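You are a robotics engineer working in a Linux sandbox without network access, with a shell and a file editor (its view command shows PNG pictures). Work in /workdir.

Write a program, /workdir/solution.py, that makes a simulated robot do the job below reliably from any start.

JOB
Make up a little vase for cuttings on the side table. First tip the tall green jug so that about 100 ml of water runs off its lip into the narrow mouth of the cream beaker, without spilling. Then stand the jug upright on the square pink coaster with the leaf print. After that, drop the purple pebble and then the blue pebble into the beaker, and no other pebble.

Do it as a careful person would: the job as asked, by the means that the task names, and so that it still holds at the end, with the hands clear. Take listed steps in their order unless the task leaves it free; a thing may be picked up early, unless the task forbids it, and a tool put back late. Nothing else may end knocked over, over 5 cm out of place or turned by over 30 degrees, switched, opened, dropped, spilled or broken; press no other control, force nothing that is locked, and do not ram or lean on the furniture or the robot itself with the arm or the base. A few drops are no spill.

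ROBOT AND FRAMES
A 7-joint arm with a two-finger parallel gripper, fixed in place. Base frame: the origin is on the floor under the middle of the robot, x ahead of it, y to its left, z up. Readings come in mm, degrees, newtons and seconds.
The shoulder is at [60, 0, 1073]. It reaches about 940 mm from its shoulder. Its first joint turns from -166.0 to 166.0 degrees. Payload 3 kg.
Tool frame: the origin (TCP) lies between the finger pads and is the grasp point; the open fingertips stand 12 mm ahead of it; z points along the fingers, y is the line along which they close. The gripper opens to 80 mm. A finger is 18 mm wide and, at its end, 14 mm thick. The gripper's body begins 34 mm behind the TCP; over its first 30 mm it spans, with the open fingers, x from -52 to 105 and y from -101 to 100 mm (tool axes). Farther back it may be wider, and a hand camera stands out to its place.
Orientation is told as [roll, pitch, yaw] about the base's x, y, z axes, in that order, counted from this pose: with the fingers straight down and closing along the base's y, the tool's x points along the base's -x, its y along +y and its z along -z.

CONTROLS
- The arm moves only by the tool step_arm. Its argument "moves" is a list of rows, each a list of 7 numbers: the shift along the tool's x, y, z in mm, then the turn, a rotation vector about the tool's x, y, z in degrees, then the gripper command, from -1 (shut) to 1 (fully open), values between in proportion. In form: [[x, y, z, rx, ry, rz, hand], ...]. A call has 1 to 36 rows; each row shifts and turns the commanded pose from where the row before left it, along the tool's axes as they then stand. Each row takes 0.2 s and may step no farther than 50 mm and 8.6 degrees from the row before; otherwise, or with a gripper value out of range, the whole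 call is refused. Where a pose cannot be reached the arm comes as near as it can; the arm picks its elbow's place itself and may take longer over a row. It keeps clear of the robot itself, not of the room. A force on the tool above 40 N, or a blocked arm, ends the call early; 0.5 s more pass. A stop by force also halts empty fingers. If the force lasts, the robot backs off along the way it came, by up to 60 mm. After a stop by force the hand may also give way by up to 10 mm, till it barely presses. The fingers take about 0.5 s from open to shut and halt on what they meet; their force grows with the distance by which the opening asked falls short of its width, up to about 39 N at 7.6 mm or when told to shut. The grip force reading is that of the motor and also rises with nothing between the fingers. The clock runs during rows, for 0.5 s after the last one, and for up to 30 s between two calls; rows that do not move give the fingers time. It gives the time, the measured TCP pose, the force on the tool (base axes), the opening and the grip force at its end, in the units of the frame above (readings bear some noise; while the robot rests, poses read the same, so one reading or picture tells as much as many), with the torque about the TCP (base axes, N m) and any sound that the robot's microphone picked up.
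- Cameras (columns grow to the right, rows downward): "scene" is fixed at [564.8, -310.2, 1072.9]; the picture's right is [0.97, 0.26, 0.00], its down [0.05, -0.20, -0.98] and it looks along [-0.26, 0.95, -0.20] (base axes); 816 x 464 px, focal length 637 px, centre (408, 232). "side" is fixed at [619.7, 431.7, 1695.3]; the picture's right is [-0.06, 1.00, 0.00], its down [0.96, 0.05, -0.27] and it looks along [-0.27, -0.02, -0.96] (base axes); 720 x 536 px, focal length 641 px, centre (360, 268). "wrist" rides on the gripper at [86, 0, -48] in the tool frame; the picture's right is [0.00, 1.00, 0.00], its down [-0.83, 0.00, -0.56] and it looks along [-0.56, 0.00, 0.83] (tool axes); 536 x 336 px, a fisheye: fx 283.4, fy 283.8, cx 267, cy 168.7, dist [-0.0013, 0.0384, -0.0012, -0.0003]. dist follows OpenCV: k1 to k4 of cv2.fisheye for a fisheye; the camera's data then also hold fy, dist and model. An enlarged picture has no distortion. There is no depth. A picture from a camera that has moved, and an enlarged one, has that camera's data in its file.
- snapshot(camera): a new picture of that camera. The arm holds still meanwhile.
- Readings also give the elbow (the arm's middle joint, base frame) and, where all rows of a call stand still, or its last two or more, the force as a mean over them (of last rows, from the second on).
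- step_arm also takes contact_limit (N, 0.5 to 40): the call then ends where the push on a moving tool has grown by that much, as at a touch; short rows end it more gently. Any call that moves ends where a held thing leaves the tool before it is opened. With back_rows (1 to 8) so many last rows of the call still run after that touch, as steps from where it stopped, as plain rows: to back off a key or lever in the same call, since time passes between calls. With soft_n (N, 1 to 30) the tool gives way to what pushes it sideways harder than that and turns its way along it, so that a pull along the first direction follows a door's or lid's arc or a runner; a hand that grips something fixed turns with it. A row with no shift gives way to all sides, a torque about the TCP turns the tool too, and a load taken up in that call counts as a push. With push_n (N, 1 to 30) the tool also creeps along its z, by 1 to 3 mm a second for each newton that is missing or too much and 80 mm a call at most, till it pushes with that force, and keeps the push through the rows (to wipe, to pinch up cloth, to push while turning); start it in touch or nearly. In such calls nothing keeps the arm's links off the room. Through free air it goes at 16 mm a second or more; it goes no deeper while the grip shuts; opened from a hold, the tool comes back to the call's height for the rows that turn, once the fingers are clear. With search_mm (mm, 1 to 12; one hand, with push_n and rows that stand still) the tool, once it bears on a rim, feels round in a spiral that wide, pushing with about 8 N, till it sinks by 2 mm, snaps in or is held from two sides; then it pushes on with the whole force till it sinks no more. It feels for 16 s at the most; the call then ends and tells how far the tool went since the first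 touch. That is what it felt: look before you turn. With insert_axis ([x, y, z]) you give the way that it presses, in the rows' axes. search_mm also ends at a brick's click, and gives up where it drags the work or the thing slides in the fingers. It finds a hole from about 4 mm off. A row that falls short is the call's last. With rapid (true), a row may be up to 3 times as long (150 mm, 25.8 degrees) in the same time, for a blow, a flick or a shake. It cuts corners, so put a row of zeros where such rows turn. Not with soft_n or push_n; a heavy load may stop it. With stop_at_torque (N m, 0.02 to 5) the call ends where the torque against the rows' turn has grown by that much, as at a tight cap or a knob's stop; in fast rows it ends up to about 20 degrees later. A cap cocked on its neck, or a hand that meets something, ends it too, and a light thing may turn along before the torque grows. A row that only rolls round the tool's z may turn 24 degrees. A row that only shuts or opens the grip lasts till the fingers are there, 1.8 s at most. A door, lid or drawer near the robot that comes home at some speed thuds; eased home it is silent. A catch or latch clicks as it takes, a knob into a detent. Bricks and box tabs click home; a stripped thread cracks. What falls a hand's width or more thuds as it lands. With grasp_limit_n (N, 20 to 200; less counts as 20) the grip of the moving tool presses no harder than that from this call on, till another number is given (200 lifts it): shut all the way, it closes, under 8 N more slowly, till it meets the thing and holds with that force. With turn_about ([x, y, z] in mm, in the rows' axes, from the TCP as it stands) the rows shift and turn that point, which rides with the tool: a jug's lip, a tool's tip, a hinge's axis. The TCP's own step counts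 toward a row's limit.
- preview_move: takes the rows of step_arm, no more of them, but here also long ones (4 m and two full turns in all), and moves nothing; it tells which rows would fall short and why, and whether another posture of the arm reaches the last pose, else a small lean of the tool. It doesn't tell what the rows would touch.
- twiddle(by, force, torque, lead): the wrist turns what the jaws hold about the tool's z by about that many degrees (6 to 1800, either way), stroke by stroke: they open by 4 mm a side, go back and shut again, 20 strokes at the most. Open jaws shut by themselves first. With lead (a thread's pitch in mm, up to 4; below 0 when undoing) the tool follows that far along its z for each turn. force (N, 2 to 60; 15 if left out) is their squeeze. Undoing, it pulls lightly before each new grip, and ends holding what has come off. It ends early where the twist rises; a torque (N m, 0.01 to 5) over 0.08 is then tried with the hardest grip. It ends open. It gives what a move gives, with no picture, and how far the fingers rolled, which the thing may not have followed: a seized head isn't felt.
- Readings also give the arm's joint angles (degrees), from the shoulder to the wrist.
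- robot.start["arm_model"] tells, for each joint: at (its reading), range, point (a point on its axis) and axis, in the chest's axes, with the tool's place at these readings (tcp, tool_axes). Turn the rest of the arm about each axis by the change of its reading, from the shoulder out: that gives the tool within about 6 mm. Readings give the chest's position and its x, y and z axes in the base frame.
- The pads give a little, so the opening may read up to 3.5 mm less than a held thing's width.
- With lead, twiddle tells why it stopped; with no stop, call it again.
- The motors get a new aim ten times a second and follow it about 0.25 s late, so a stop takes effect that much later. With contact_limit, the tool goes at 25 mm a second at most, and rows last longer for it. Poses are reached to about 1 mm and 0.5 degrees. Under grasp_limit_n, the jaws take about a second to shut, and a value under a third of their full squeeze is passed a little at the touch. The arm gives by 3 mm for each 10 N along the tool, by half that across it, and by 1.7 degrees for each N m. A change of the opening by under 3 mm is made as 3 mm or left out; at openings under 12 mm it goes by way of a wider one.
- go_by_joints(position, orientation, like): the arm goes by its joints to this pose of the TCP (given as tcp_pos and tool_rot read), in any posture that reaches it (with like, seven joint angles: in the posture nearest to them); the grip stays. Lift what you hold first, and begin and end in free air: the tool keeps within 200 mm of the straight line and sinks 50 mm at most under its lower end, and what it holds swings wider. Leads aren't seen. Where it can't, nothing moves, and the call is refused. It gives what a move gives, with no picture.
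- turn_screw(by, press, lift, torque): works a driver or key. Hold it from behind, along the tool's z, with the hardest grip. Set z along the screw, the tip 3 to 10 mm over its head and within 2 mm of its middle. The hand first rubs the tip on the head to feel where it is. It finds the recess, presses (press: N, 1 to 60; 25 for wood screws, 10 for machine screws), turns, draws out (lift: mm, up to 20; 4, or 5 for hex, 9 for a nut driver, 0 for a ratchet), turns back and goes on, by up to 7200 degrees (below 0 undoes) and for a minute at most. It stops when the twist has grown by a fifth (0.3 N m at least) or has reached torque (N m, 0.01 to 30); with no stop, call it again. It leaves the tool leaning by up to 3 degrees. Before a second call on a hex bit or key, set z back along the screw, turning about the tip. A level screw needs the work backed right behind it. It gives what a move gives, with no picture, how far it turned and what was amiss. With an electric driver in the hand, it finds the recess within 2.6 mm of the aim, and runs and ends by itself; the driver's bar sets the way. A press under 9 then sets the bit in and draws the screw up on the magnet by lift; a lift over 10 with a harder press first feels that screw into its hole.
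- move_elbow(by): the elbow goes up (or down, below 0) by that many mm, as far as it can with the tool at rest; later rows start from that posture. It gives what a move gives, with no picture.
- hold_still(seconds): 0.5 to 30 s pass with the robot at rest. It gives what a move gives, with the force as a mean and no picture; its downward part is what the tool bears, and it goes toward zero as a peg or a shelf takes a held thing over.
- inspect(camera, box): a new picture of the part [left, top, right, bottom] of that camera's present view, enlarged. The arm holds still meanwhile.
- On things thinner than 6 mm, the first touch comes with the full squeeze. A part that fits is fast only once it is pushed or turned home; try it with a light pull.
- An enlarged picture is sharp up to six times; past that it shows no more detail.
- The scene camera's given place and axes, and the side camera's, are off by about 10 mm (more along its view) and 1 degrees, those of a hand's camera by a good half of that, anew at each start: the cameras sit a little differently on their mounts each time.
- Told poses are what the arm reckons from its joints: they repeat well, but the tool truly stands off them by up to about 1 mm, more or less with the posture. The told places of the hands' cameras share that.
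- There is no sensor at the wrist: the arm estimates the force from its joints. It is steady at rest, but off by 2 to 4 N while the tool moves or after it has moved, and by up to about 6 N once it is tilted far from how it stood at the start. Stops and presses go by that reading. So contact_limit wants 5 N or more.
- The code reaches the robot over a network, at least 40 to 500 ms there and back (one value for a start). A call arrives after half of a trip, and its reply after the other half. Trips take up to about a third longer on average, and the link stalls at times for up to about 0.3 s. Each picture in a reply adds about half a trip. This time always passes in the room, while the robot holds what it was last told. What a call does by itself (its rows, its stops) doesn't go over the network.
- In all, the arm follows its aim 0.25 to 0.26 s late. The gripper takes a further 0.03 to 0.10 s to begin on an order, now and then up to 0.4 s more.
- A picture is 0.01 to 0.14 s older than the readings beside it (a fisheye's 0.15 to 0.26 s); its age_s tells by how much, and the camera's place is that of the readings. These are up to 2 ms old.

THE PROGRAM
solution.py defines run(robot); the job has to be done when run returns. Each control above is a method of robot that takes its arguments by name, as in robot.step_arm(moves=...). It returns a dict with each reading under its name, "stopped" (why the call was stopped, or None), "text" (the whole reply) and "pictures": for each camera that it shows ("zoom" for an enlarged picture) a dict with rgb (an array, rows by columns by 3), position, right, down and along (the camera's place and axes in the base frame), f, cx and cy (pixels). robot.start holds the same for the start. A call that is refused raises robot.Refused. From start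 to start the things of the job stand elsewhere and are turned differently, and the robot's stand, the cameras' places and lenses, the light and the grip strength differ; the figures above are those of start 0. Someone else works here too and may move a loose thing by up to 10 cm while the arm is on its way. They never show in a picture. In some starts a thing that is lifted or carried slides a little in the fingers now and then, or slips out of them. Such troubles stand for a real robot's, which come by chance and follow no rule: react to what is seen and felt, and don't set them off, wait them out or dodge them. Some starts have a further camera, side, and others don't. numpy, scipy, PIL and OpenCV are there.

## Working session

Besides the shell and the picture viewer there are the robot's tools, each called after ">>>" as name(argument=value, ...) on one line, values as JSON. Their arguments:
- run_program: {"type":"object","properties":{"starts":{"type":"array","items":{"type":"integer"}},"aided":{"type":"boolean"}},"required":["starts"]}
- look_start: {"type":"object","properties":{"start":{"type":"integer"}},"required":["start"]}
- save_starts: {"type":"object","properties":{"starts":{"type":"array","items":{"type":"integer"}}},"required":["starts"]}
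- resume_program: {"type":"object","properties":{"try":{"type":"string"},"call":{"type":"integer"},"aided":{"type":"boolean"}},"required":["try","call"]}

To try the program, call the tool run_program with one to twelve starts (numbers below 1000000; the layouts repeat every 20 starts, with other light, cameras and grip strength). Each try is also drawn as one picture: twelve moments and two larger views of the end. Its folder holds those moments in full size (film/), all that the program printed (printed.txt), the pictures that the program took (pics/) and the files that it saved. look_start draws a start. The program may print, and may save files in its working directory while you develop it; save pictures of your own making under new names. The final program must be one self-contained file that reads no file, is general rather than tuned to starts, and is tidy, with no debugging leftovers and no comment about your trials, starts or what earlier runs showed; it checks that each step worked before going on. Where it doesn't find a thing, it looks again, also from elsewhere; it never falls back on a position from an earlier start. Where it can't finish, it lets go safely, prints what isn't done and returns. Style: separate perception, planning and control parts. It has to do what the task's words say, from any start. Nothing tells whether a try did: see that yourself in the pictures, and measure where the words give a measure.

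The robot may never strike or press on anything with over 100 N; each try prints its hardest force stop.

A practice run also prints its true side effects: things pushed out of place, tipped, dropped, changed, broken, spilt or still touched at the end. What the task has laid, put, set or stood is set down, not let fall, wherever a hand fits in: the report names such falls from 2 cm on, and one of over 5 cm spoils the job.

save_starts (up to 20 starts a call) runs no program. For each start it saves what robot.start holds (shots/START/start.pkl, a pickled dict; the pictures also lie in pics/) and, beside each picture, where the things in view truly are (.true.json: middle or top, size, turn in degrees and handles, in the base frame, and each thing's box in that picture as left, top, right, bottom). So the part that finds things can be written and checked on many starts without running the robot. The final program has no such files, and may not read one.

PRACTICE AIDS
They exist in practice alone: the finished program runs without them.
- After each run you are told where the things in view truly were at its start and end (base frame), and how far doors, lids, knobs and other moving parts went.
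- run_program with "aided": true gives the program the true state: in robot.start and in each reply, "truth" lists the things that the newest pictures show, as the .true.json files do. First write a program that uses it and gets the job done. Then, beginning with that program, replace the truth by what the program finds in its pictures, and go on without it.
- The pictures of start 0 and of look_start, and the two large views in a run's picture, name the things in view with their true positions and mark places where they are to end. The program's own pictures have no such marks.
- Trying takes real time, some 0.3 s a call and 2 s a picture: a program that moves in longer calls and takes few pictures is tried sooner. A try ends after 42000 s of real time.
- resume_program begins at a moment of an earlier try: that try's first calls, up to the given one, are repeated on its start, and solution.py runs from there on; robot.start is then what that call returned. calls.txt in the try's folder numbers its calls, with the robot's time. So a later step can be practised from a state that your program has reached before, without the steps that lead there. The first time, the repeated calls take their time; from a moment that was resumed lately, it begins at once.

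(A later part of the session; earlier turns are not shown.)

>>> run_program(starts=[0,3,4,5,7,8,10,11,13,15,16,18], aided=true)

```text
start 0: the program ran to its end; ended at 133 s after 81 calls; force stops 0; side effects: none; picture: runs/023_start0/film.png
truly, at the start (base frame, mm): enamel jug middle [512.0, 413.0, 805.0], turned 135.0 degrees; stoneware beaker middle [415.0, 521.0, 732.0], turned 84.0 degrees; printed coaster middle [647.0, 566.0, 692.0], turned -70.0 degrees; polished pebble middle [340.0, 421.0, 699.0], turned -94.0 degrees; polished pebble middle [286.0, 482.0, 699.0], turned 102.0 degrees
truly, at the end (base frame, mm): enamel jug middle [626.0, 543.0, 810.0], turned 133.0 degrees; stoneware beaker middle [416.0, 521.0, 732.0], turned 84.0 degrees; printed coaster middle [648.0, 566.0, 692.0], turned -70.0 degrees; polished pebble middle [405.0, 521.0, 703.0], turned -96.0 degrees; polished pebble middle [429.0, 521.0, 708.0], turned 97.0 degrees; polished pebble middle [460.0, 672.0, 699.0], turned -135.0 degrees; side table middle [489.0, 517.0, 347.0], turned -135.0 degrees
F 39.0 oq 12.0 fz -3.1 14.2 az 15 hp 180 40 off [5. 2.]
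peb 0 lean 0 yaw 0 25.6 25.6; peb 1 lean 0 yaw 150 27.6 27.6;

start 3: the program ran to its end; ended at 133 s after 79 calls; force stops 0; side effects: none; picture: runs/023_start3/film.png
truly, at the start (base frame, mm): enamel jug middle [693.0, -5.0, 805.0], turned 90.0 degrees; stoneware beaker middle [743.0, 200.0, 732.0], turned -44.0 degrees; printed coaster middle [887.0, 135.0, 692.0], turned -87.0 degrees; polished pebble middle [649.0, 95.0, 699.0], turned -22.0 degrees; polished pebble middle [640.0, 220.0, 699.0], turned 23.0 degrees
truly, at the end (base frame, mm): enamel jug middle [864.0, 125.0, 810.0], turned 115.0 degrees; stoneware beaker middle [743.0, 200.0, 732.0], turned -44.0 degrees; printed coaster middle [887.0, 135.0, 692.0], turned -87.0 degrees; polished pebble middle [754.0, 213.0, 706.0], turned -32.0 degrees; polished pebble middle [742.0, 191.0, 703.0], turned -45.0 degrees; polished pebble middle [840.0, 215.0, 699.0], turned -180.0 degrees; side table middle [750.0, 85.0, 347.0], turned 180.0 degrees; clip tuner button middle [1020.0, 478.0, 1008.0], slid to -0.0 (shut 0.0, open 3.0)
truly, parts that move: clip tuner button slides from 0 (shut) to 3 (open) mm: -0 at the start, -0 to -0 on the way, -0 at the end; low e string tuning peg turns from -180 (shut) to 180 (open) degrees: 0 at the start, 0 to 0 on the way, 0 at the end
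F 40.5 oq 11.9 fz -3.8 -0.7 az 15 hp 195 40 off [-1. -1.]
peb 0 lean 0 yaw -165 25.5 25.5; peb 1 lean 0 yaw -180 25.5 25.5;

start 4: the program ran to its end; ended at 178 s after 89 calls; force stops 0; side effects: none; picture: runs/023_start4/film.png
truly, at the start (base frame, mm): enamel jug middle [468.0, 284.0, 805.0], turned -41.0 degrees; stoneware beaker middle [413.0, 498.0, 732.0], turned -135.0 degrees; printed coaster middle [595.0, 468.0, 692.0], turned 24.0 degrees; polished pebble middle [393.0, 406.0, 699.0], turned 7.0 degrees; polished pebble middle [266.0, 361.0, 699.0], turned 39.0 degrees
truly, at the end (base frame, mm): enamel jug middle [586.0, 443.0, 810.0], turned 161.0 degrees; stoneware beaker middle [413.0, 497.0, 732.0], turned -136.0 degrees; printed coaster middle [595.0, 468.0, 692.0], turned 24.0 degrees; polished pebble middle [401.0, 500.0, 703.0], turned 77.0 degrees; polished pebble middle [419.0, 486.0, 707.0], turned 66.0 degrees; polished pebble middle [438.0, 580.0, 699.0], turned -135.0 degrees; side table middle [467.0, 424.0, 347.0], turned -135.0 degrees
turn -175 o 66.9 Fz 2.4 left -1 1
F 41.8 oq 11.8 fz -2.5 -1.1 az 15 hp 210 40 off [ 0. -0.]
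peb 0 lean 16 yaw -90 33.8 33.8; peb 1 lean 0 yaw -180 25.6 25.6;

start 5: the program ran to its end; ended at 120 s after 63 calls; force stops 0; side effects: none; picture: runs/023_start5/film.png
truly, at the start (base frame, mm): enamel jug middle [461.0, 220.0, 805.0], turned 135.0 degrees; stoneware beaker middle [358.0, 422.0, 732.0], turned -144.0 degrees; printed coaster middle [597.0, 334.0, 692.0], turned 132.0 degrees; polished pebble middle [417.0, 359.0, 699.0], turned -55.0 degrees; polished pebble middle [276.0, 284.0, 699.0], turned 47.0 degrees; polished pebble middle [409.0, 479.0, 699.0], turned -135.0 degrees
truly, at the end (base frame, mm): enamel jug middle [586.0, 313.0, 810.0], turned 147.0 degrees; stoneware beaker middle [359.0, 421.0, 732.0], turned -144.0 degrees; printed coaster middle [597.0, 334.0, 692.0], turned 132.0 degrees; polished pebble middle [355.0, 427.0, 703.0], turned -43.0 degrees; polished pebble middle [276.0, 284.0, 699.0], turned 47.0 degrees; polished pebble middle [409.0, 479.0, 699.0], turned -135.0 degrees; side table middle [437.0, 324.0, 347.0], turned -135.0 degrees
F 32.9 oq 11.9 fz -5.7 -6.1 az 15 hp 210 40 off [-3.  2.]
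peb 0 lean 16 yaw 0 25.6 25.6; TROUBLE Z0 the arm fell short of its aim [85.3, -42.0, -34.8, 173.8, -80.9, 35.4, -89.1] 
chest position: [-0.1, 0.0, 1072.9]
chest axes: [[1.0, 0.0, 0.0], [0.0, 1.0, 0.0], [0.0, 0.0, 1.0]]

start 7: the program ran to its end; ended at 101 s after 55 calls; force stops 0; side effects: none; picture: runs/023_start7/film.png
truly, at the start (base frame, mm): enamel jug middle [469.0, 195.0, 805.0], turned -52.0 degrees; stoneware beaker middle [322.0, 418.0, 732.0], turned 36.0 degrees; printed coaster middle [537.0, 401.0, 692.0], turned -101.0 degrees; polished pebble middle [276.0, 241.0, 699.0], turned 160.0 degrees; polished pebble middle [325.0, 291.0, 699.0], turned -14.0 degrees; polished pebble middle [392.0, 463.0, 699.0], turned -135.0 degrees
truly, at the end (base frame, mm): enamel jug middle [522.0, 380.0, 810.0], turned 145.0 degrees; stoneware beaker middle [322.0, 418.0, 732.0], turned 36.0 degrees; printed coaster middle [537.0, 401.0, 692.0], turned -101.0 degrees; polished pebble middle [276.0, 241.0, 699.0], turned 160.0 degrees; polished pebble middle [325.0, 291.0, 699.0], turned -14.0 degrees; polished pebble middle [392.0, 463.0, 699.0], turned -135.0 degrees
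turn -173 o 66.7 Fz 0.5 left -3 2
F 23.9 oq 12.2 fz -6.3 -4.1 az 25 hp 195 40 off [-1. -0.]
TROUBLE V the arm fell short of its aim [90.7, -65.7, -40.9, 173.8, -75.6, 60.5, -98.4] osition: [-0.1, -0.2, 1073.1]
chest axes: [[1.0, 0.0, 0.0], [0.0, 1.0, 0.0001], [0.0, -0.0001, 1.0]]

start 8: the program ran to its end; ended at 138 s after 79 calls; force stops 0; side effects: none; picture: runs/023_start8/film.png
truly, at the start (base frame, mm): enamel jug middle [644.0, 404.0, 805.0], turned 135.0 degrees; stoneware beaker middle [475.0, 543.0, 732.0], turned -115.0 degrees; printed coaster middle [739.0, 534.0, 692.0], turned 142.0 degrees; polished pebble middle [577.0, 478.0, 699.0], turned -65.0 degrees; polished pebble middle [484.0, 400.0, 699.0], turned -2.0 degrees
truly, at the end (base frame, mm): enamel jug middle [721.0, 519.0, 810.0], turned 140.0 degrees; stoneware beaker middle [475.0, 542.0, 732.0], turned -115.0 degrees; printed coaster middle [739.0, 534.0, 692.0], turned 142.0 degrees; polished pebble middle [468.0, 538.0, 707.0], turned 111.0 degrees; polished pebble middle [571.0, 445.0, 699.0], turned -1.0 degrees; polished pebble middle [593.0, 663.0, 699.0], turned -135.0 degrees; side table middle [621.0, 508.0, 347.0], turned -135.0 degrees
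F 42.6 oq 11.8 fz -5.2 -3.2 az 15 hp 195 40 off [-4. -4.]
peb 0 lean 0 yaw 15 25.2 25.2; peb 1 lean 0 yaw -30 0.0 0.0;

start 10: the program ran to its end; ended at 100 s after 64 calls; force stops 0; side effects: none; picture: runs/023_start10/film.png
truly, at the start (base frame, mm): enamel jug middle [495.0, 254.0, 805.0], turned 135.0 degrees; stoneware beaker middle [366.0, 310.0, 732.0], turned -39.0 degrees; printed coaster middle [665.0, 375.0, 692.0], turned -6.0 degrees; polished pebble middle [419.0, 148.0, 699.0], turned -76.0 degrees; polished pebble middle [246.0, 327.0, 699.0], turned -93.0 degrees
truly, at the end (base frame, mm): enamel jug middle [638.0, 357.0, 810.0], turned 122.0 degrees; stoneware beaker middle [366.0, 310.0, 732.0], turned -39.0 degrees; printed coaster middle [665.0, 375.0, 692.0], turned -6.0 degrees; polished pebble middle [366.0, 309.0, 703.0], turned -20.0 degrees; polished pebble middle [246.0, 327.0, 699.0], turned -93.0 degrees; polished pebble middle [443.0, 513.0, 699.0], turned -135.0 degrees
F 39.9 oq 11.9 fz -3.0 8.5 az 25 hp 180 40 off [6. 1.]
peb 0 lean 0 yaw 0 25.7 25.7; TROUBLE Z0 the arm fell short of its aim [88.7, -41.6, -33.9, 173.7, -80.3, 34.2, -90.0] 
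chest position: [-0.1, 0.2, 1072.9]
chest axes: [[1.0, 0.0, 0.0], [0.0, 1.0, 0.0], [0.0, 0.0, 1.0]]

start 11: the program ran to its end; ended at 86 s after 44 calls; force stops 1, the hardest at 41 N; side effects: enamel jug tipped; spilled 230 ml or g; enamel jug was dropped, not set down; something was spilt; enamel jug does not stay where it was left; picture: runs/023_start11/film.png
truly, at the start (base frame, mm): enamel jug middle [511.0, 386.0, 805.0], turned -131.0 degrees; stoneware beaker middle [399.0, 522.0, 732.0], turned -167.0 degrees; printed coaster middle [618.0, 570.0, 692.0], turned -70.0 degrees; polished pebble middle [478.0, 580.0, 699.0], turned -137.0 degrees; polished pebble middle [310.0, 435.0, 699.0], turned 71.0 degrees
truly, at the end (base frame, mm): enamel jug middle [532.0, 677.0, 759.0], turned 170.0 degrees; stoneware beaker middle [399.0, 522.0, 732.0], turned -167.0 degrees; printed coaster middle [618.0, 570.0, 692.0], turned -70.0 degrees; polished pebble middle [470.0, 582.0, 700.0], turned -140.0 degrees; polished pebble middle [310.0, 435.0, 699.0], turned 71.0 degrees; polished pebble middle [451.0, 662.0, 699.0], turned -135.0 degrees
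turn -76 o 67.5 Fz -0.4 left 0 1
TROUBLE KC stopped in row 22: the force on the tool passed its limit at 41 N (the readings are from after the stop); the commanded pose is now the measured one [13.3, 58.4, 30.8, 61.3, 65.6, 79.3, -21.3] its limit at 41 N (the readings are from after the stop); the commanded pose is now the measured one

start 13: the program ran to its end; ended at 139 s after 89 calls; force stops 0; side effects: none; picture: runs/023_start13/film.png
truly, at the start (base frame, mm): enamel jug middle [674.0, 271.0, 805.0], turned -40.0 degrees; stoneware beaker middle [496.0, 408.0, 732.0], turned -67.0 degrees; printed coaster middle [731.0, 529.0, 692.0], turned 141.0 degrees; polished pebble middle [530.0, 289.0, 699.0], turned -83.0 degrees; polished pebble middle [595.0, 396.0, 699.0], turned -140.0 degrees
truly, at the end (base frame, mm): enamel jug middle [716.0, 508.0, 810.0], turned 143.0 degrees; stoneware beaker middle [496.0, 407.0, 732.0], turned -67.0 degrees; printed coaster middle [731.0, 529.0, 692.0], turned 141.0 degrees; polished pebble middle [619.0, 271.0, 699.0], turned -83.0 degrees; polished pebble middle [498.0, 411.0, 703.0], turned 3.0 degrees; polished pebble middle [616.0, 572.0, 699.0], turned -135.0 degrees; side table middle [644.0, 416.0, 347.0], turned -135.0 degrees
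turn 173 o 67.0 Fz -0.6 left 2 1
F 24.5 oq 12.2 fz -0.5 2.4 az 15 hp 195 40 off [-1.  1.]
peb 0 lean 0 yaw 0 0.0 0.0; peb 1 lean 0 yaw 0 25.7 25.7;

start 15: the program ran to its end; ended at 140 s after 80 calls; force stops 0; side effects: none; picture: runs/023_start15/film.png
truly, at the start (base frame, mm): enamel jug middle [509.0, 268.0, 805.0], turned 135.0 degrees; stoneware beaker middle [445.0, 385.0, 732.0], turned 125.0 degrees; printed coaster middle [656.0, 365.0, 692.0], turned -130.0 degrees; polished pebble middle [354.0, 344.0, 699.0], turned -15.0 degrees; polished pebble middle [301.0, 402.0, 699.0], turned -56.0 degrees; polished pebble middle [457.0, 527.0, 699.0], turned -135.0 degrees
truly, at the end (base frame, mm): enamel jug middle [635.0, 352.0, 810.0], turned 121.0 degrees; stoneware beaker middle [445.0, 386.0, 732.0], turned 125.0 degrees; printed coaster middle [656.0, 365.0, 692.0], turned -130.0 degrees; polished pebble middle [430.0, 384.0, 705.0], turned -76.0 degrees; polished pebble middle [459.0, 394.0, 706.0], turned -61.0 degrees; polished pebble middle [457.0, 527.0, 699.0], turned -135.0 degrees; side table middle [485.0, 372.0, 347.0], turned -135.0 degrees
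F 21.1 oq 12.2 fz -2.3 -0.8 az 15 hp 180 40 off [-2.  0.]
peb 0 lean 16 yaw -180 25.5 25.5; peb 1 lean 0 yaw 0 26.2 26.2;

start 16: the program ran to its end; ended at 151 s after 89 calls; force stops 0; side effects: none; picture: runs/023_start16/film.png
truly, at the start (base frame, mm): enamel jug middle [600.0, 268.0, 805.0], turned -28.0 degrees; stoneware beaker middle [475.0, 475.0, 732.0], turned -136.0 degrees; printed coaster middle [731.0, 480.0, 692.0], turned -179.0 degrees; polished pebble middle [573.0, 422.0, 699.0], turned 61.0 degrees; polished pebble middle [368.0, 397.0, 699.0], turned -68.0 degrees
truly, at the end (base frame, mm): enamel jug middle [715.0, 460.0, 810.0], turned 141.0 degrees; stoneware beaker middle [475.0, 475.0, 732.0], turned -136.0 degrees; printed coaster middle [731.0, 480.0, 692.0], turned -179.0 degrees; polished pebble middle [485.0, 468.0, 704.0], turned 63.0 degrees; polished pebble middle [462.0, 478.0, 704.0], turned -111.0 degrees; polished pebble middle [568.0, 569.0, 699.0], turned -135.0 degrees; side table middle [597.0, 413.0, 347.0], turned -135.0 degrees
turn 163 o 65.8 Fz 0.1 left 0 1
F 37.6 oq 11.7 fz -0.8 0.7 az 15 hp 195 40 off [-1.  0.]
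peb 0 lean 0 yaw 135 28.3 28.3; peb 1 lean 0 yaw -30 27.8 27.8;

start 18: the program ran to its end; ended at 176 s after 91 calls; force stops 0; side effects: none; picture: runs/023_start18/film.png
truly, at the start (base frame, mm): enamel jug middle [509.0, 330.0, 805.0], turned -133.0 degrees; stoneware beaker middle [464.0, 509.0, 732.0], turned -50.0 degrees; printed coaster middle [614.0, 504.0, 692.0], turned 42.0 degrees; polished pebble middle [363.0, 403.0, 699.0], turned -172.0 degrees; polished pebble middle [288.0, 435.0, 699.0], turned -94.0 degrees
truly, at the end (base frame, mm): enamel jug middle [594.0, 493.0, 810.0], turned 131.0 degrees; stoneware beaker middle [464.0, 509.0, 732.0], turned -50.0 degrees; printed coaster middle [615.0, 504.0, 692.0], turned 42.0 degrees; polished pebble middle [463.0, 507.0, 703.0], turned -15.0 degrees; polished pebble middle [476.0, 499.0, 720.0], turned -171.0 degrees; polished pebble middle [477.0, 619.0, 699.0], turned -135.0 degrees; side table middle [505.0, 463.0, 347.0], turned -135.0 degrees
turn -78 o 66.3 Fz 1.3 left 1 2
F 40.6 oq 11.7 fz 2.0 2.5 az 15 hp 180 40 off [-4. -5.]
peb 0 lean 0 yaw -180 25.7 25.7; peb 1 lean 0 yaw 0 25.7 25.7;
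```

```bash
cd /workdir; ls dev dev/parts runs | head -150
```

```text
dev:
__pycache__
aided_job.py
kin.py
last.sh
lib.py
mont.py
parts
plantest.py
showlog.py

dev/parts:
a_base.py
c_planning.py
d_control.py

runs:
002_start0
003_start17
004_start0
005_start0
006_start0
007_start0
008_start0
009_start0
010_start0
011_start0
012_start2
013_start15
014_start0
014_start1
014_start15
014_start2
014_start3
014_start35
014_start4
014_start5
014_start6
014_start7
014_start8
014_start9
015_start15
016_start15
017_start0
017_start15
017_start2
018_start2
019_start2
020_start0
020_start15
020_start2
021_start0
021_start10
021_start11
021_start13
021_start15
021_start16
021_start3
021_start4
021_start5
021_start6
021_start7
021_start8
022_start6
023_start0
023_start10
023_start11
023_start13
023_start15
023_start16
023_start18
023_start3
023_start4
023_start5
023_start7
023_start8
```

```bash
cd /workdir; cat dev/parts/a_base.py dev/parts/c_planning.py
```

```text
"""Pour 100 ml from the jug into the beaker, stand the jug on the coaster, drop in two pebbles.

Lengths are in mm, angles in degrees, and poses are 4 x 4 matrices in the robot's base frame.
"""
import cv2
import numpy as np
from scipy.ndimage import gaussian_filter1d, map_coordinates
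from scipy.optimize import brentq, least_squares
from scipy.spatial.transform import Rotation

# ---------------------------------------------------------------------------------------------
# Geometry and the shapes of the things
# ---------------------------------------------------------------------------------------------

AHEAD, LEFT, UP = np.eye(3)
TOOL_DOWN = np.diag([-1.0, 1.0, -1.0])

# The jug's frame: origin in the middle of its foot, x toward the handle. Profiles are (r, z).
JUG_WALL = np.array([[65.0, 2.0], [62.0, 82.0], [45.0, 172.0], [55.0, 230.0]])
JUG_HANDLE = np.array([[70, 197], [96, 191], [105, 183], [111.5, 173], [109, 156], [98, 135], [81, 97]])
HANDLE_RADIUS = 6.3
HANDLE_SLOPE = -27.0
HANDLE_GRIP = np.array([91.1, 0.0, 179.4])
JUG_HEIGHT, JUG_RADIUS = 230.0, 65.0
LIP = np.array([-55.0, 0.0, JUG_HEIGHT])
TOE = np.array([-JUG_RADIUS, 0.0, 0.0])

BEAKER_HEIGHT, BEAKER_RADIUS = 85.0, 38.0
COASTER_HEIGHT, COASTER_SIDE = 5.0, 95.0
PEBBLE_SIZE = np.array([36.0, 27.0, 19.0])

TARGET_ML = 100.0


class Trouble(Exception):
    """A step did not work out."""


def unit(v):
    return v / np.linalg.norm(v, axis=-1, keepdims=True)


def heading(degrees):
    a = np.radians(degrees)
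    return np.stack([np.cos(a), np.sin(a), np.zeros_like(a)], axis=-1)


def bearing(v):
    return float(np.degrees(np.arctan2(v[1], v[0])))


def wrap(degrees):
    return (degrees + 180.0) % 360.0 - 180.0


def gap(a, b):
    """Distance between two points as seen from above."""
    return float(np.hypot(a[0] - b[0], a[1] - b[1]))


def spin(vector):
    """Rotation matrix of a rotation vector in degrees."""
    return Rotation.from_rotvec(np.radians(vector)).as_matrix()


def spin_vector(matrix):
    return np.degrees(Rotation.from_matrix(matrix).as_rotvec())


def axes_from(z, x):
    z = unit(z)
    x = unit(x - z * (x @ z))
    return np.column_stack([x, np.cross(z, x), z])


def pose(axes, at, point=np.zeros(3)):
    """The pose with these axes that has its own `point` at the place `at`."""
    result = np.eye(4)
    result[:3, :3], result[:3, 3] = axes, at - axes @ point
    return result


def standing(at, yaw):
    return pose(spin(UP * yaw), at)


def apply(transform, points):
    return points @ transform[:3, :3].T + transform[:3, 3]


def inverse(transform):
    return np.linalg.inv(transform)


def shifted(transform, by):
    return pose(transform[:3, :3], place(transform) + by)


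def backed(tool, distance):
    """The tool's pose drawn back along its fingers."""
    return shifted(tool, -distance * tool[:3, 2])


def place(transform):
    return transform[:3, 3]


def yaw_of(transform):
    return bearing(transform[:3, 0])


def tilt_of(transform):
    return float(np.degrees(np.arccos(np.clip(transform[2, 2], -1, 1))))


# ---------------------------------------------------------------------------------------------
# Planning
# ---------------------------------------------------------------------------------------------

CAMERA_ON_TOOL = pose(axes_from(np.array([-0.562, 0.0, 0.827]), LEFT), np.array([86.0, 0.0, -48.0]))
HANDLE_OPENING, PEBBLE_OPENING = 34.0, 50.0
EASY_YAW, MAX_TWIST = 225.0, 145.0  # of a hand that points down, counted from the outward bearing

# Balls (x, y, z, radius) that enclose the palm, its block, the camera and the wrist.
HAND_BALLS = np.array([[0, y, z, 25] for y in np.linspace(-78, 78, 7) for z in (-57, -85)]
                      + [[-36, 0, -64, 20], [-36, 0, -88, 20], [88, 0, -58, 26], [55, 0, -80, 20]]
                      + [[0, 0, z, 50] for z in (-135, -175, -215)], dtype=float)
STAND_LOW, STAND_HIGH = np.array([-200.0, -135.0, 0.0]), np.array([175.0, 235.0, 745.0])


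def handle_grip():
    """The tool in the jug's frame: it pinches the handle's top arm from above and below.

    The arm crosses the pads diagonally, for the longest bearing, and close to the handle's
    corner, so that the lower arm leans on a finger once the jug is tipped.
    """
    outward = spin(-LEFT * HANDLE_SLOPE) @ AHEAD
    axes = axes_from(-LEFT - outward, outward - LEFT)
    return backed(pose(axes, HANDLE_GRIP), 2.5)


def tipped(point, at, toward, tilt):
    """The jug tipped toward a bearing, with its own `point` at the place `at`."""
    return pose(spin(UP * (toward + 180)) @ spin(-LEFT * tilt), at, point)


def camera_pose(eye, target, top_toward):
    """The tool's pose whose camera looks from `eye` at `target`, its picture's top toward a bearing."""
    return pose(axes_from(target - eye, heading(top_toward - 90)), eye) @ inverse(CAMERA_ON_TOOL)


def hand_down(at, camera_toward):
    return pose(axes_from(-UP, heading(camera_toward)), at)


def lift_off(jug):
    """Jug poses that tip it on its toe before lifting, so that the table bears it while it hangs worst."""
    toward = yaw_of(jug) + 180
    toe = apply(jug, TOE)
    return [tipped(TOE, toe - heading(toward) * back + UP * up, toward, tilt)
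            for back, up, tilt in ((20, 0, 14), (20, 50, 25), (20, 130, 40))]


def set_down(spot, handle):
    """Jug poses from the carrying height until it stands on `spot`."""
    toe = apply(standing(spot, handle), TOE)
    return [tipped(TOE, toe + UP * up, handle + 180, tilt)
            for up, tilt in ((130, 26), (45, 18), (4, 12), (2, 0), (-1, 0))]


def pouring(beaker, toward, tilt, above):
    """The jug with its lip over the near side of the beaker's mouth."""
    return tipped(LIP, place(beaker) + UP * (BEAKER_HEIGHT + above) - heading(toward) * 20, toward, tilt)


def peeking(spot, toward, ahead, aside, tilt):
    """The jug held so that the hand's camera sees `spot` past its left side."""
    return tipped(LIP, spot + heading(toward) * ahead + heading(toward - 90) * aside + UP * 200, toward, tilt)


def jug_posts(jug):
    """Upright cylinders (foot, radius, height) that enclose the standing jug."""
    return [(apply(jug, np.array([out, 0.0, up])), radius, height) for out, up, radius, height in
            ((0, 0, 65, 100), (0, 100, 56, 130), (78, 60, 14, 145), (103, 125, 15, 75))]


def beaker_post(beaker):
    return place(beaker), BEAKER_RADIUS, BEAKER_HEIGHT


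def pebble_post(pebble):
    return place(pebble), 16.0, PEBBLE_SIZE[2]


class Kinematics:
    """The arm's joints, from the model that the robot gives."""

    def __init__(self, start):
        model = start["arm_model"]
        chest = pose(np.array(start["chest axes"], dtype=float).T, np.array(start["chest position"], dtype=float))
        self.zero = np.array(model["at"], dtype=float)
        self.low, self.high = np.array(model["range"], dtype=float).T
        self.points = apply(chest, np.array(model["point"], dtype=float))
        self.axes = unit(np.array(model["axis"], dtype=float)) @ chest[:3, :3].T
        tool_axes = Rotation.from_matrix(np.array(model["tool_axes"]).T).as_matrix()
        self.tool = chest @ pose(tool_axes, np.array(model["tcp"], dtype=float))

    def forward(self, joints):
        """The tool's pose, and a point and the axis of each joint."""
        chain, points, axes = np.eye(4), [], []
        for turn, point, axis in zip(spin(self.axes * (joints - self.zero)[:, None]), self.points, self.axes):
            points.append(apply(chain, point))
            axes.append(chain[:3, :3] @ axis)
            chain = chain @ pose(turn, point, point)
        return chain @ self.tool, np.array(points), np.array(axes)

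    def solve(self, target, joints, rounds=24):
        """Joint angles near `joints` for a pose, and their room to the limits (below 0: out of reach)."""
        middle, half = (self.high + self.low) / 2, (self.high - self.low) / 2
        for left in range(rounds, 0, -1):
            tool, points, axes = self.forward(joints)
            miss = np.r_[(place(target) - place(tool)) / 300,
                         np.radians(spin_vector(target[:3, :3] @ tool[:3, :3].T))]
            jacobian = np.vstack([np.cross(axes, place(tool) - points).T / 300, axes.T])
            pseudo = jacobian.T @ np.linalg.inv(jacobian @ jacobian.T + 1e-3 * np.eye(6))
            centring = -0.3 * ((joints - middle) / half) ** 5 * (left > 5)
            step = pseudo @ miss + (np.eye(7) - pseudo @ jacobian) @ centring
            step *= 0.35 / max(0.35, np.abs(step).max())
            joints = np.clip(joints + np.degrees(step), self.low, self.high)
        error = 300 * np.linalg.norm(miss)
        return joints, -error if error > 1.5 else float(np.minimum(joints - self.low, self.high - joints).min())


class Planner:
    """Chooses among poses by the room that they leave to the joints' limits and to the things."""

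    def __init__(self, start):
        self.arm = Kinematics(start)
        self.shoulder = self.arm.points[1]

    def outward(self, point):
        return bearing(point - self.shoulder)

    def within_reach(self, point, reach):
        """The point, drawn toward the shoulder if it lies farther out than `reach`."""
        return point - heading(self.outward(point)) * max(0.0, gap(point, self.shoulder) - reach)

    def twist(self, tool):
        """How far a hand that points down is turned from the middle of its last joint's range."""
        return wrap(yaw_of(tool) - self.outward(place(tool)) - EASY_YAW)

    def route(self, start, end):
        """Poses from one pose of the hand, pointing down, to another, the way round that the wrist allows."""
        first, last = self.twist(start), self.twist(end)
        if abs(last - first) < 100:
            return [end]
        middle = (place(start) + place(end)) / 2
        return [hand_down(middle, self.outward(middle) + EASY_YAW + (first + last) / 2), end]

    def posture(self, tool):
        """Joint angles and their room for a pose, with the hand either level or pointing down."""
        outward = self.outward(place(tool))
        if tool[2, 2] > -0.7 or abs(tool[2, 1]) > 0.45:
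            guess = [outward - 40, 45, 20, 125, 90, 95, -100]
        else:
            guess = [outward, 20, 0, 105, 0, 55, -45 - self.twist(tool)]
        return self.arm.solve(tool, np.array(guess, dtype=float))

    def room(self, tool, table, posts, opening=None, jug=None):
        """A score for a pose: up to 40 with room all round, below 0 if it touches or is out of reach.

        `posts` are upright cylinders (foot, radius, height); `jug` is the pose of a carried jug.
        """
        joints, margin = self.posture(tool)
        if margin < 0:
            return margin - 100
        _, points, _ = self.arm.forward(joints)
        centres = [apply(tool, HAND_BALLS[:, :3]), np.linspace(points[5], points[3], 4)]
        radii = [HAND_BALLS[:, 3], np.full(4, 60.0)]
        above_table = (np.vstack(centres)[:, 2] - np.hstack(radii)).min() - table
        if opening is not None:
            fingers = np.array([[0, side * (opening / 2 + out), z] for side in (-1, 1) for out, z in ((8, 2), (13, -20))])
            centres.append(apply(tool, fingers))
            radii.append([10, 14, 10, 14])
        if jug is not None:
            centres.append(apply(jug, UP * 30 + np.zeros((1, 3))))
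            radii.append([JUG_RADIUS + 5])
        centres, radii = np.vstack(centres), np.hstack(radii)
        distances = [np.linalg.norm(centres - np.clip(centres, STAND_LOW, STAND_HIGH), axis=1)]
        for foot, radius, height in posts:
            x, y, z = (centres - foot).T
            distances.append(np.hypot(np.maximum(0, np.hypot(x, y) - radius), z - np.clip(z, 0, height)))
        return min(40.0, 2.5 * margin, 2 * above_table, (np.array(distances) - radii).min())

    def handle_room(self, jug, posts):
        grip = jug @ handle_grip()
        return min(self.room(tool, place(jug)[2], posts) for tool in (grip, backed(grip, 35)))

    def best_handle(self, spot, posts, offsets, liked, keep_off=()):
        """The handle's bearing at which a jug on `spot` is best held, and its score.

        The handle is kept away from the points `keep_off`, where the hand has to get later.
        """
        def score(offset):
            jug = standing(spot, self.outward(spot) + offset)
            crowding = sum(max(0, 170 - gap(apply(jug, HANDLE_GRIP), point)) for point in keep_off)
            return self.handle_room(jug, posts) - 0.15 * abs(offset - liked) - 0.2 * crowding

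        offset = max(offsets, key=score)
        return self.outward(spot) + offset, self.handle_room(standing(spot, self.outward(spot) + offset), posts)

    def jug_turn(self, jug, beaker, posts):
        """By how much to turn the jug where it stands before its handle can be taken."""
        offset = (yaw_of(jug) - self.outward(place(jug))) % 360
        if 160 <= offset <= 245 and self.handle_room(jug, posts) > 15:
            return 0.0
        handle, score = self.best_handle(place(jug), posts, range(170, 250, 15), 205)
        if score < 0:
            raise Trouble("there is no room to take the jug's handle")
        turn = wrap(handle - yaw_of(jug))
        to_beaker = (bearing(place(beaker) - place(jug)) - yaw_of(jug)) * np.sign(turn) % 360
        if gap(place(jug), place(beaker)) < 135 and to_beaker < abs(turn) and abs(turn) > 70:
            turn -= 360 * np.sign(turn)
        return turn if abs(turn) > 5 else 0.0

    def pour_bearing(self, beaker, held):
        """The bearing toward which the jug is best tipped over the beaker."""
        def score(toward):
            jugs = (pouring(beaker, toward, 76, 15), pouring(beaker, toward, 97, 5),
                    peeking(place(beaker), toward, 45, 115, 74))
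            return min(self.room(jug @ inverse(held), place(beaker)[2], [], jug=jug) for jug in jugs)

        outward = self.outward(place(beaker))
        best, toward = max((score(outward + offset) - 0.15 * abs(offset - 15), outward + offset)
                           for offset in range(-5, 60, 10))
        if best < -5:
            raise Trouble("the jug cannot be tipped over the beaker")
        return toward

    def pebble_grip(self, pebble, posts):
        """The tool's pose at a pebble: across its width if there is room, else turned or leaning."""
        table, easy = place(pebble)[2], self.outward(place(pebble)) + EASY_YAW
        choices = sorted((12 * abs(np.sin(np.radians(turn))) + 3 * abs(np.sin(np.radians(2 * turn))) + 0.3 * abs(lean)
                          + 0.02 * abs(wrap(yaw_of(pebble) + turn - easy)), turn, lean)
                         for turn in range(0, 360, 15) for lean in (0, 16, -16, 32, -32)
                         if abs(wrap(yaw_of(pebble) + turn - easy)) < MAX_TWIST)
        best, best_score = None, -np.inf
        for cost, turn, lean in choices:
            if 22 - cost <= best_score:
                break
            axes = hand_down(UP, yaw_of(pebble) + turn)[:3, :3] @ spin(LEFT * lean)
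            lowest = 12 * np.cos(np.radians(lean)) + 9 * abs(np.sin(np.radians(lean)))
            tool = pose(axes, place(pebble) + UP * (lowest + 2.5) - 5 * axes[:, 2] * [1, 1, 0])
            room = min(self.room(backed(tool, back), table - 50, posts, PEBBLE_OPENING) for back in (0, 50))
            score = min(22, room, 2 * room - 12) - cost
            if score > best_score:
                best, best_score = tool, score
        if best_score < -45:
            raise Trouble("there is no room to take the pebble")
        return best

    def pebble_drop(self, beaker, tool, posts):
        """The tool's pose with the fingertips just over the beaker's mouth, turned as little as need be."""
        spot = place(beaker) + UP * (BEAKER_HEIGHT + 18)
        twists = [self.twist(tool), *np.linspace(-MAX_TWIST, MAX_TWIST, 11)]
        return max((hand_down(spot, self.outward(spot) + EASY_YAW + twist) for twist in twists),
                   key=lambda drop: self.room(drop, place(beaker)[2], posts) - 0.1 * abs(self.twist(drop) - self.twist(tool)))
```

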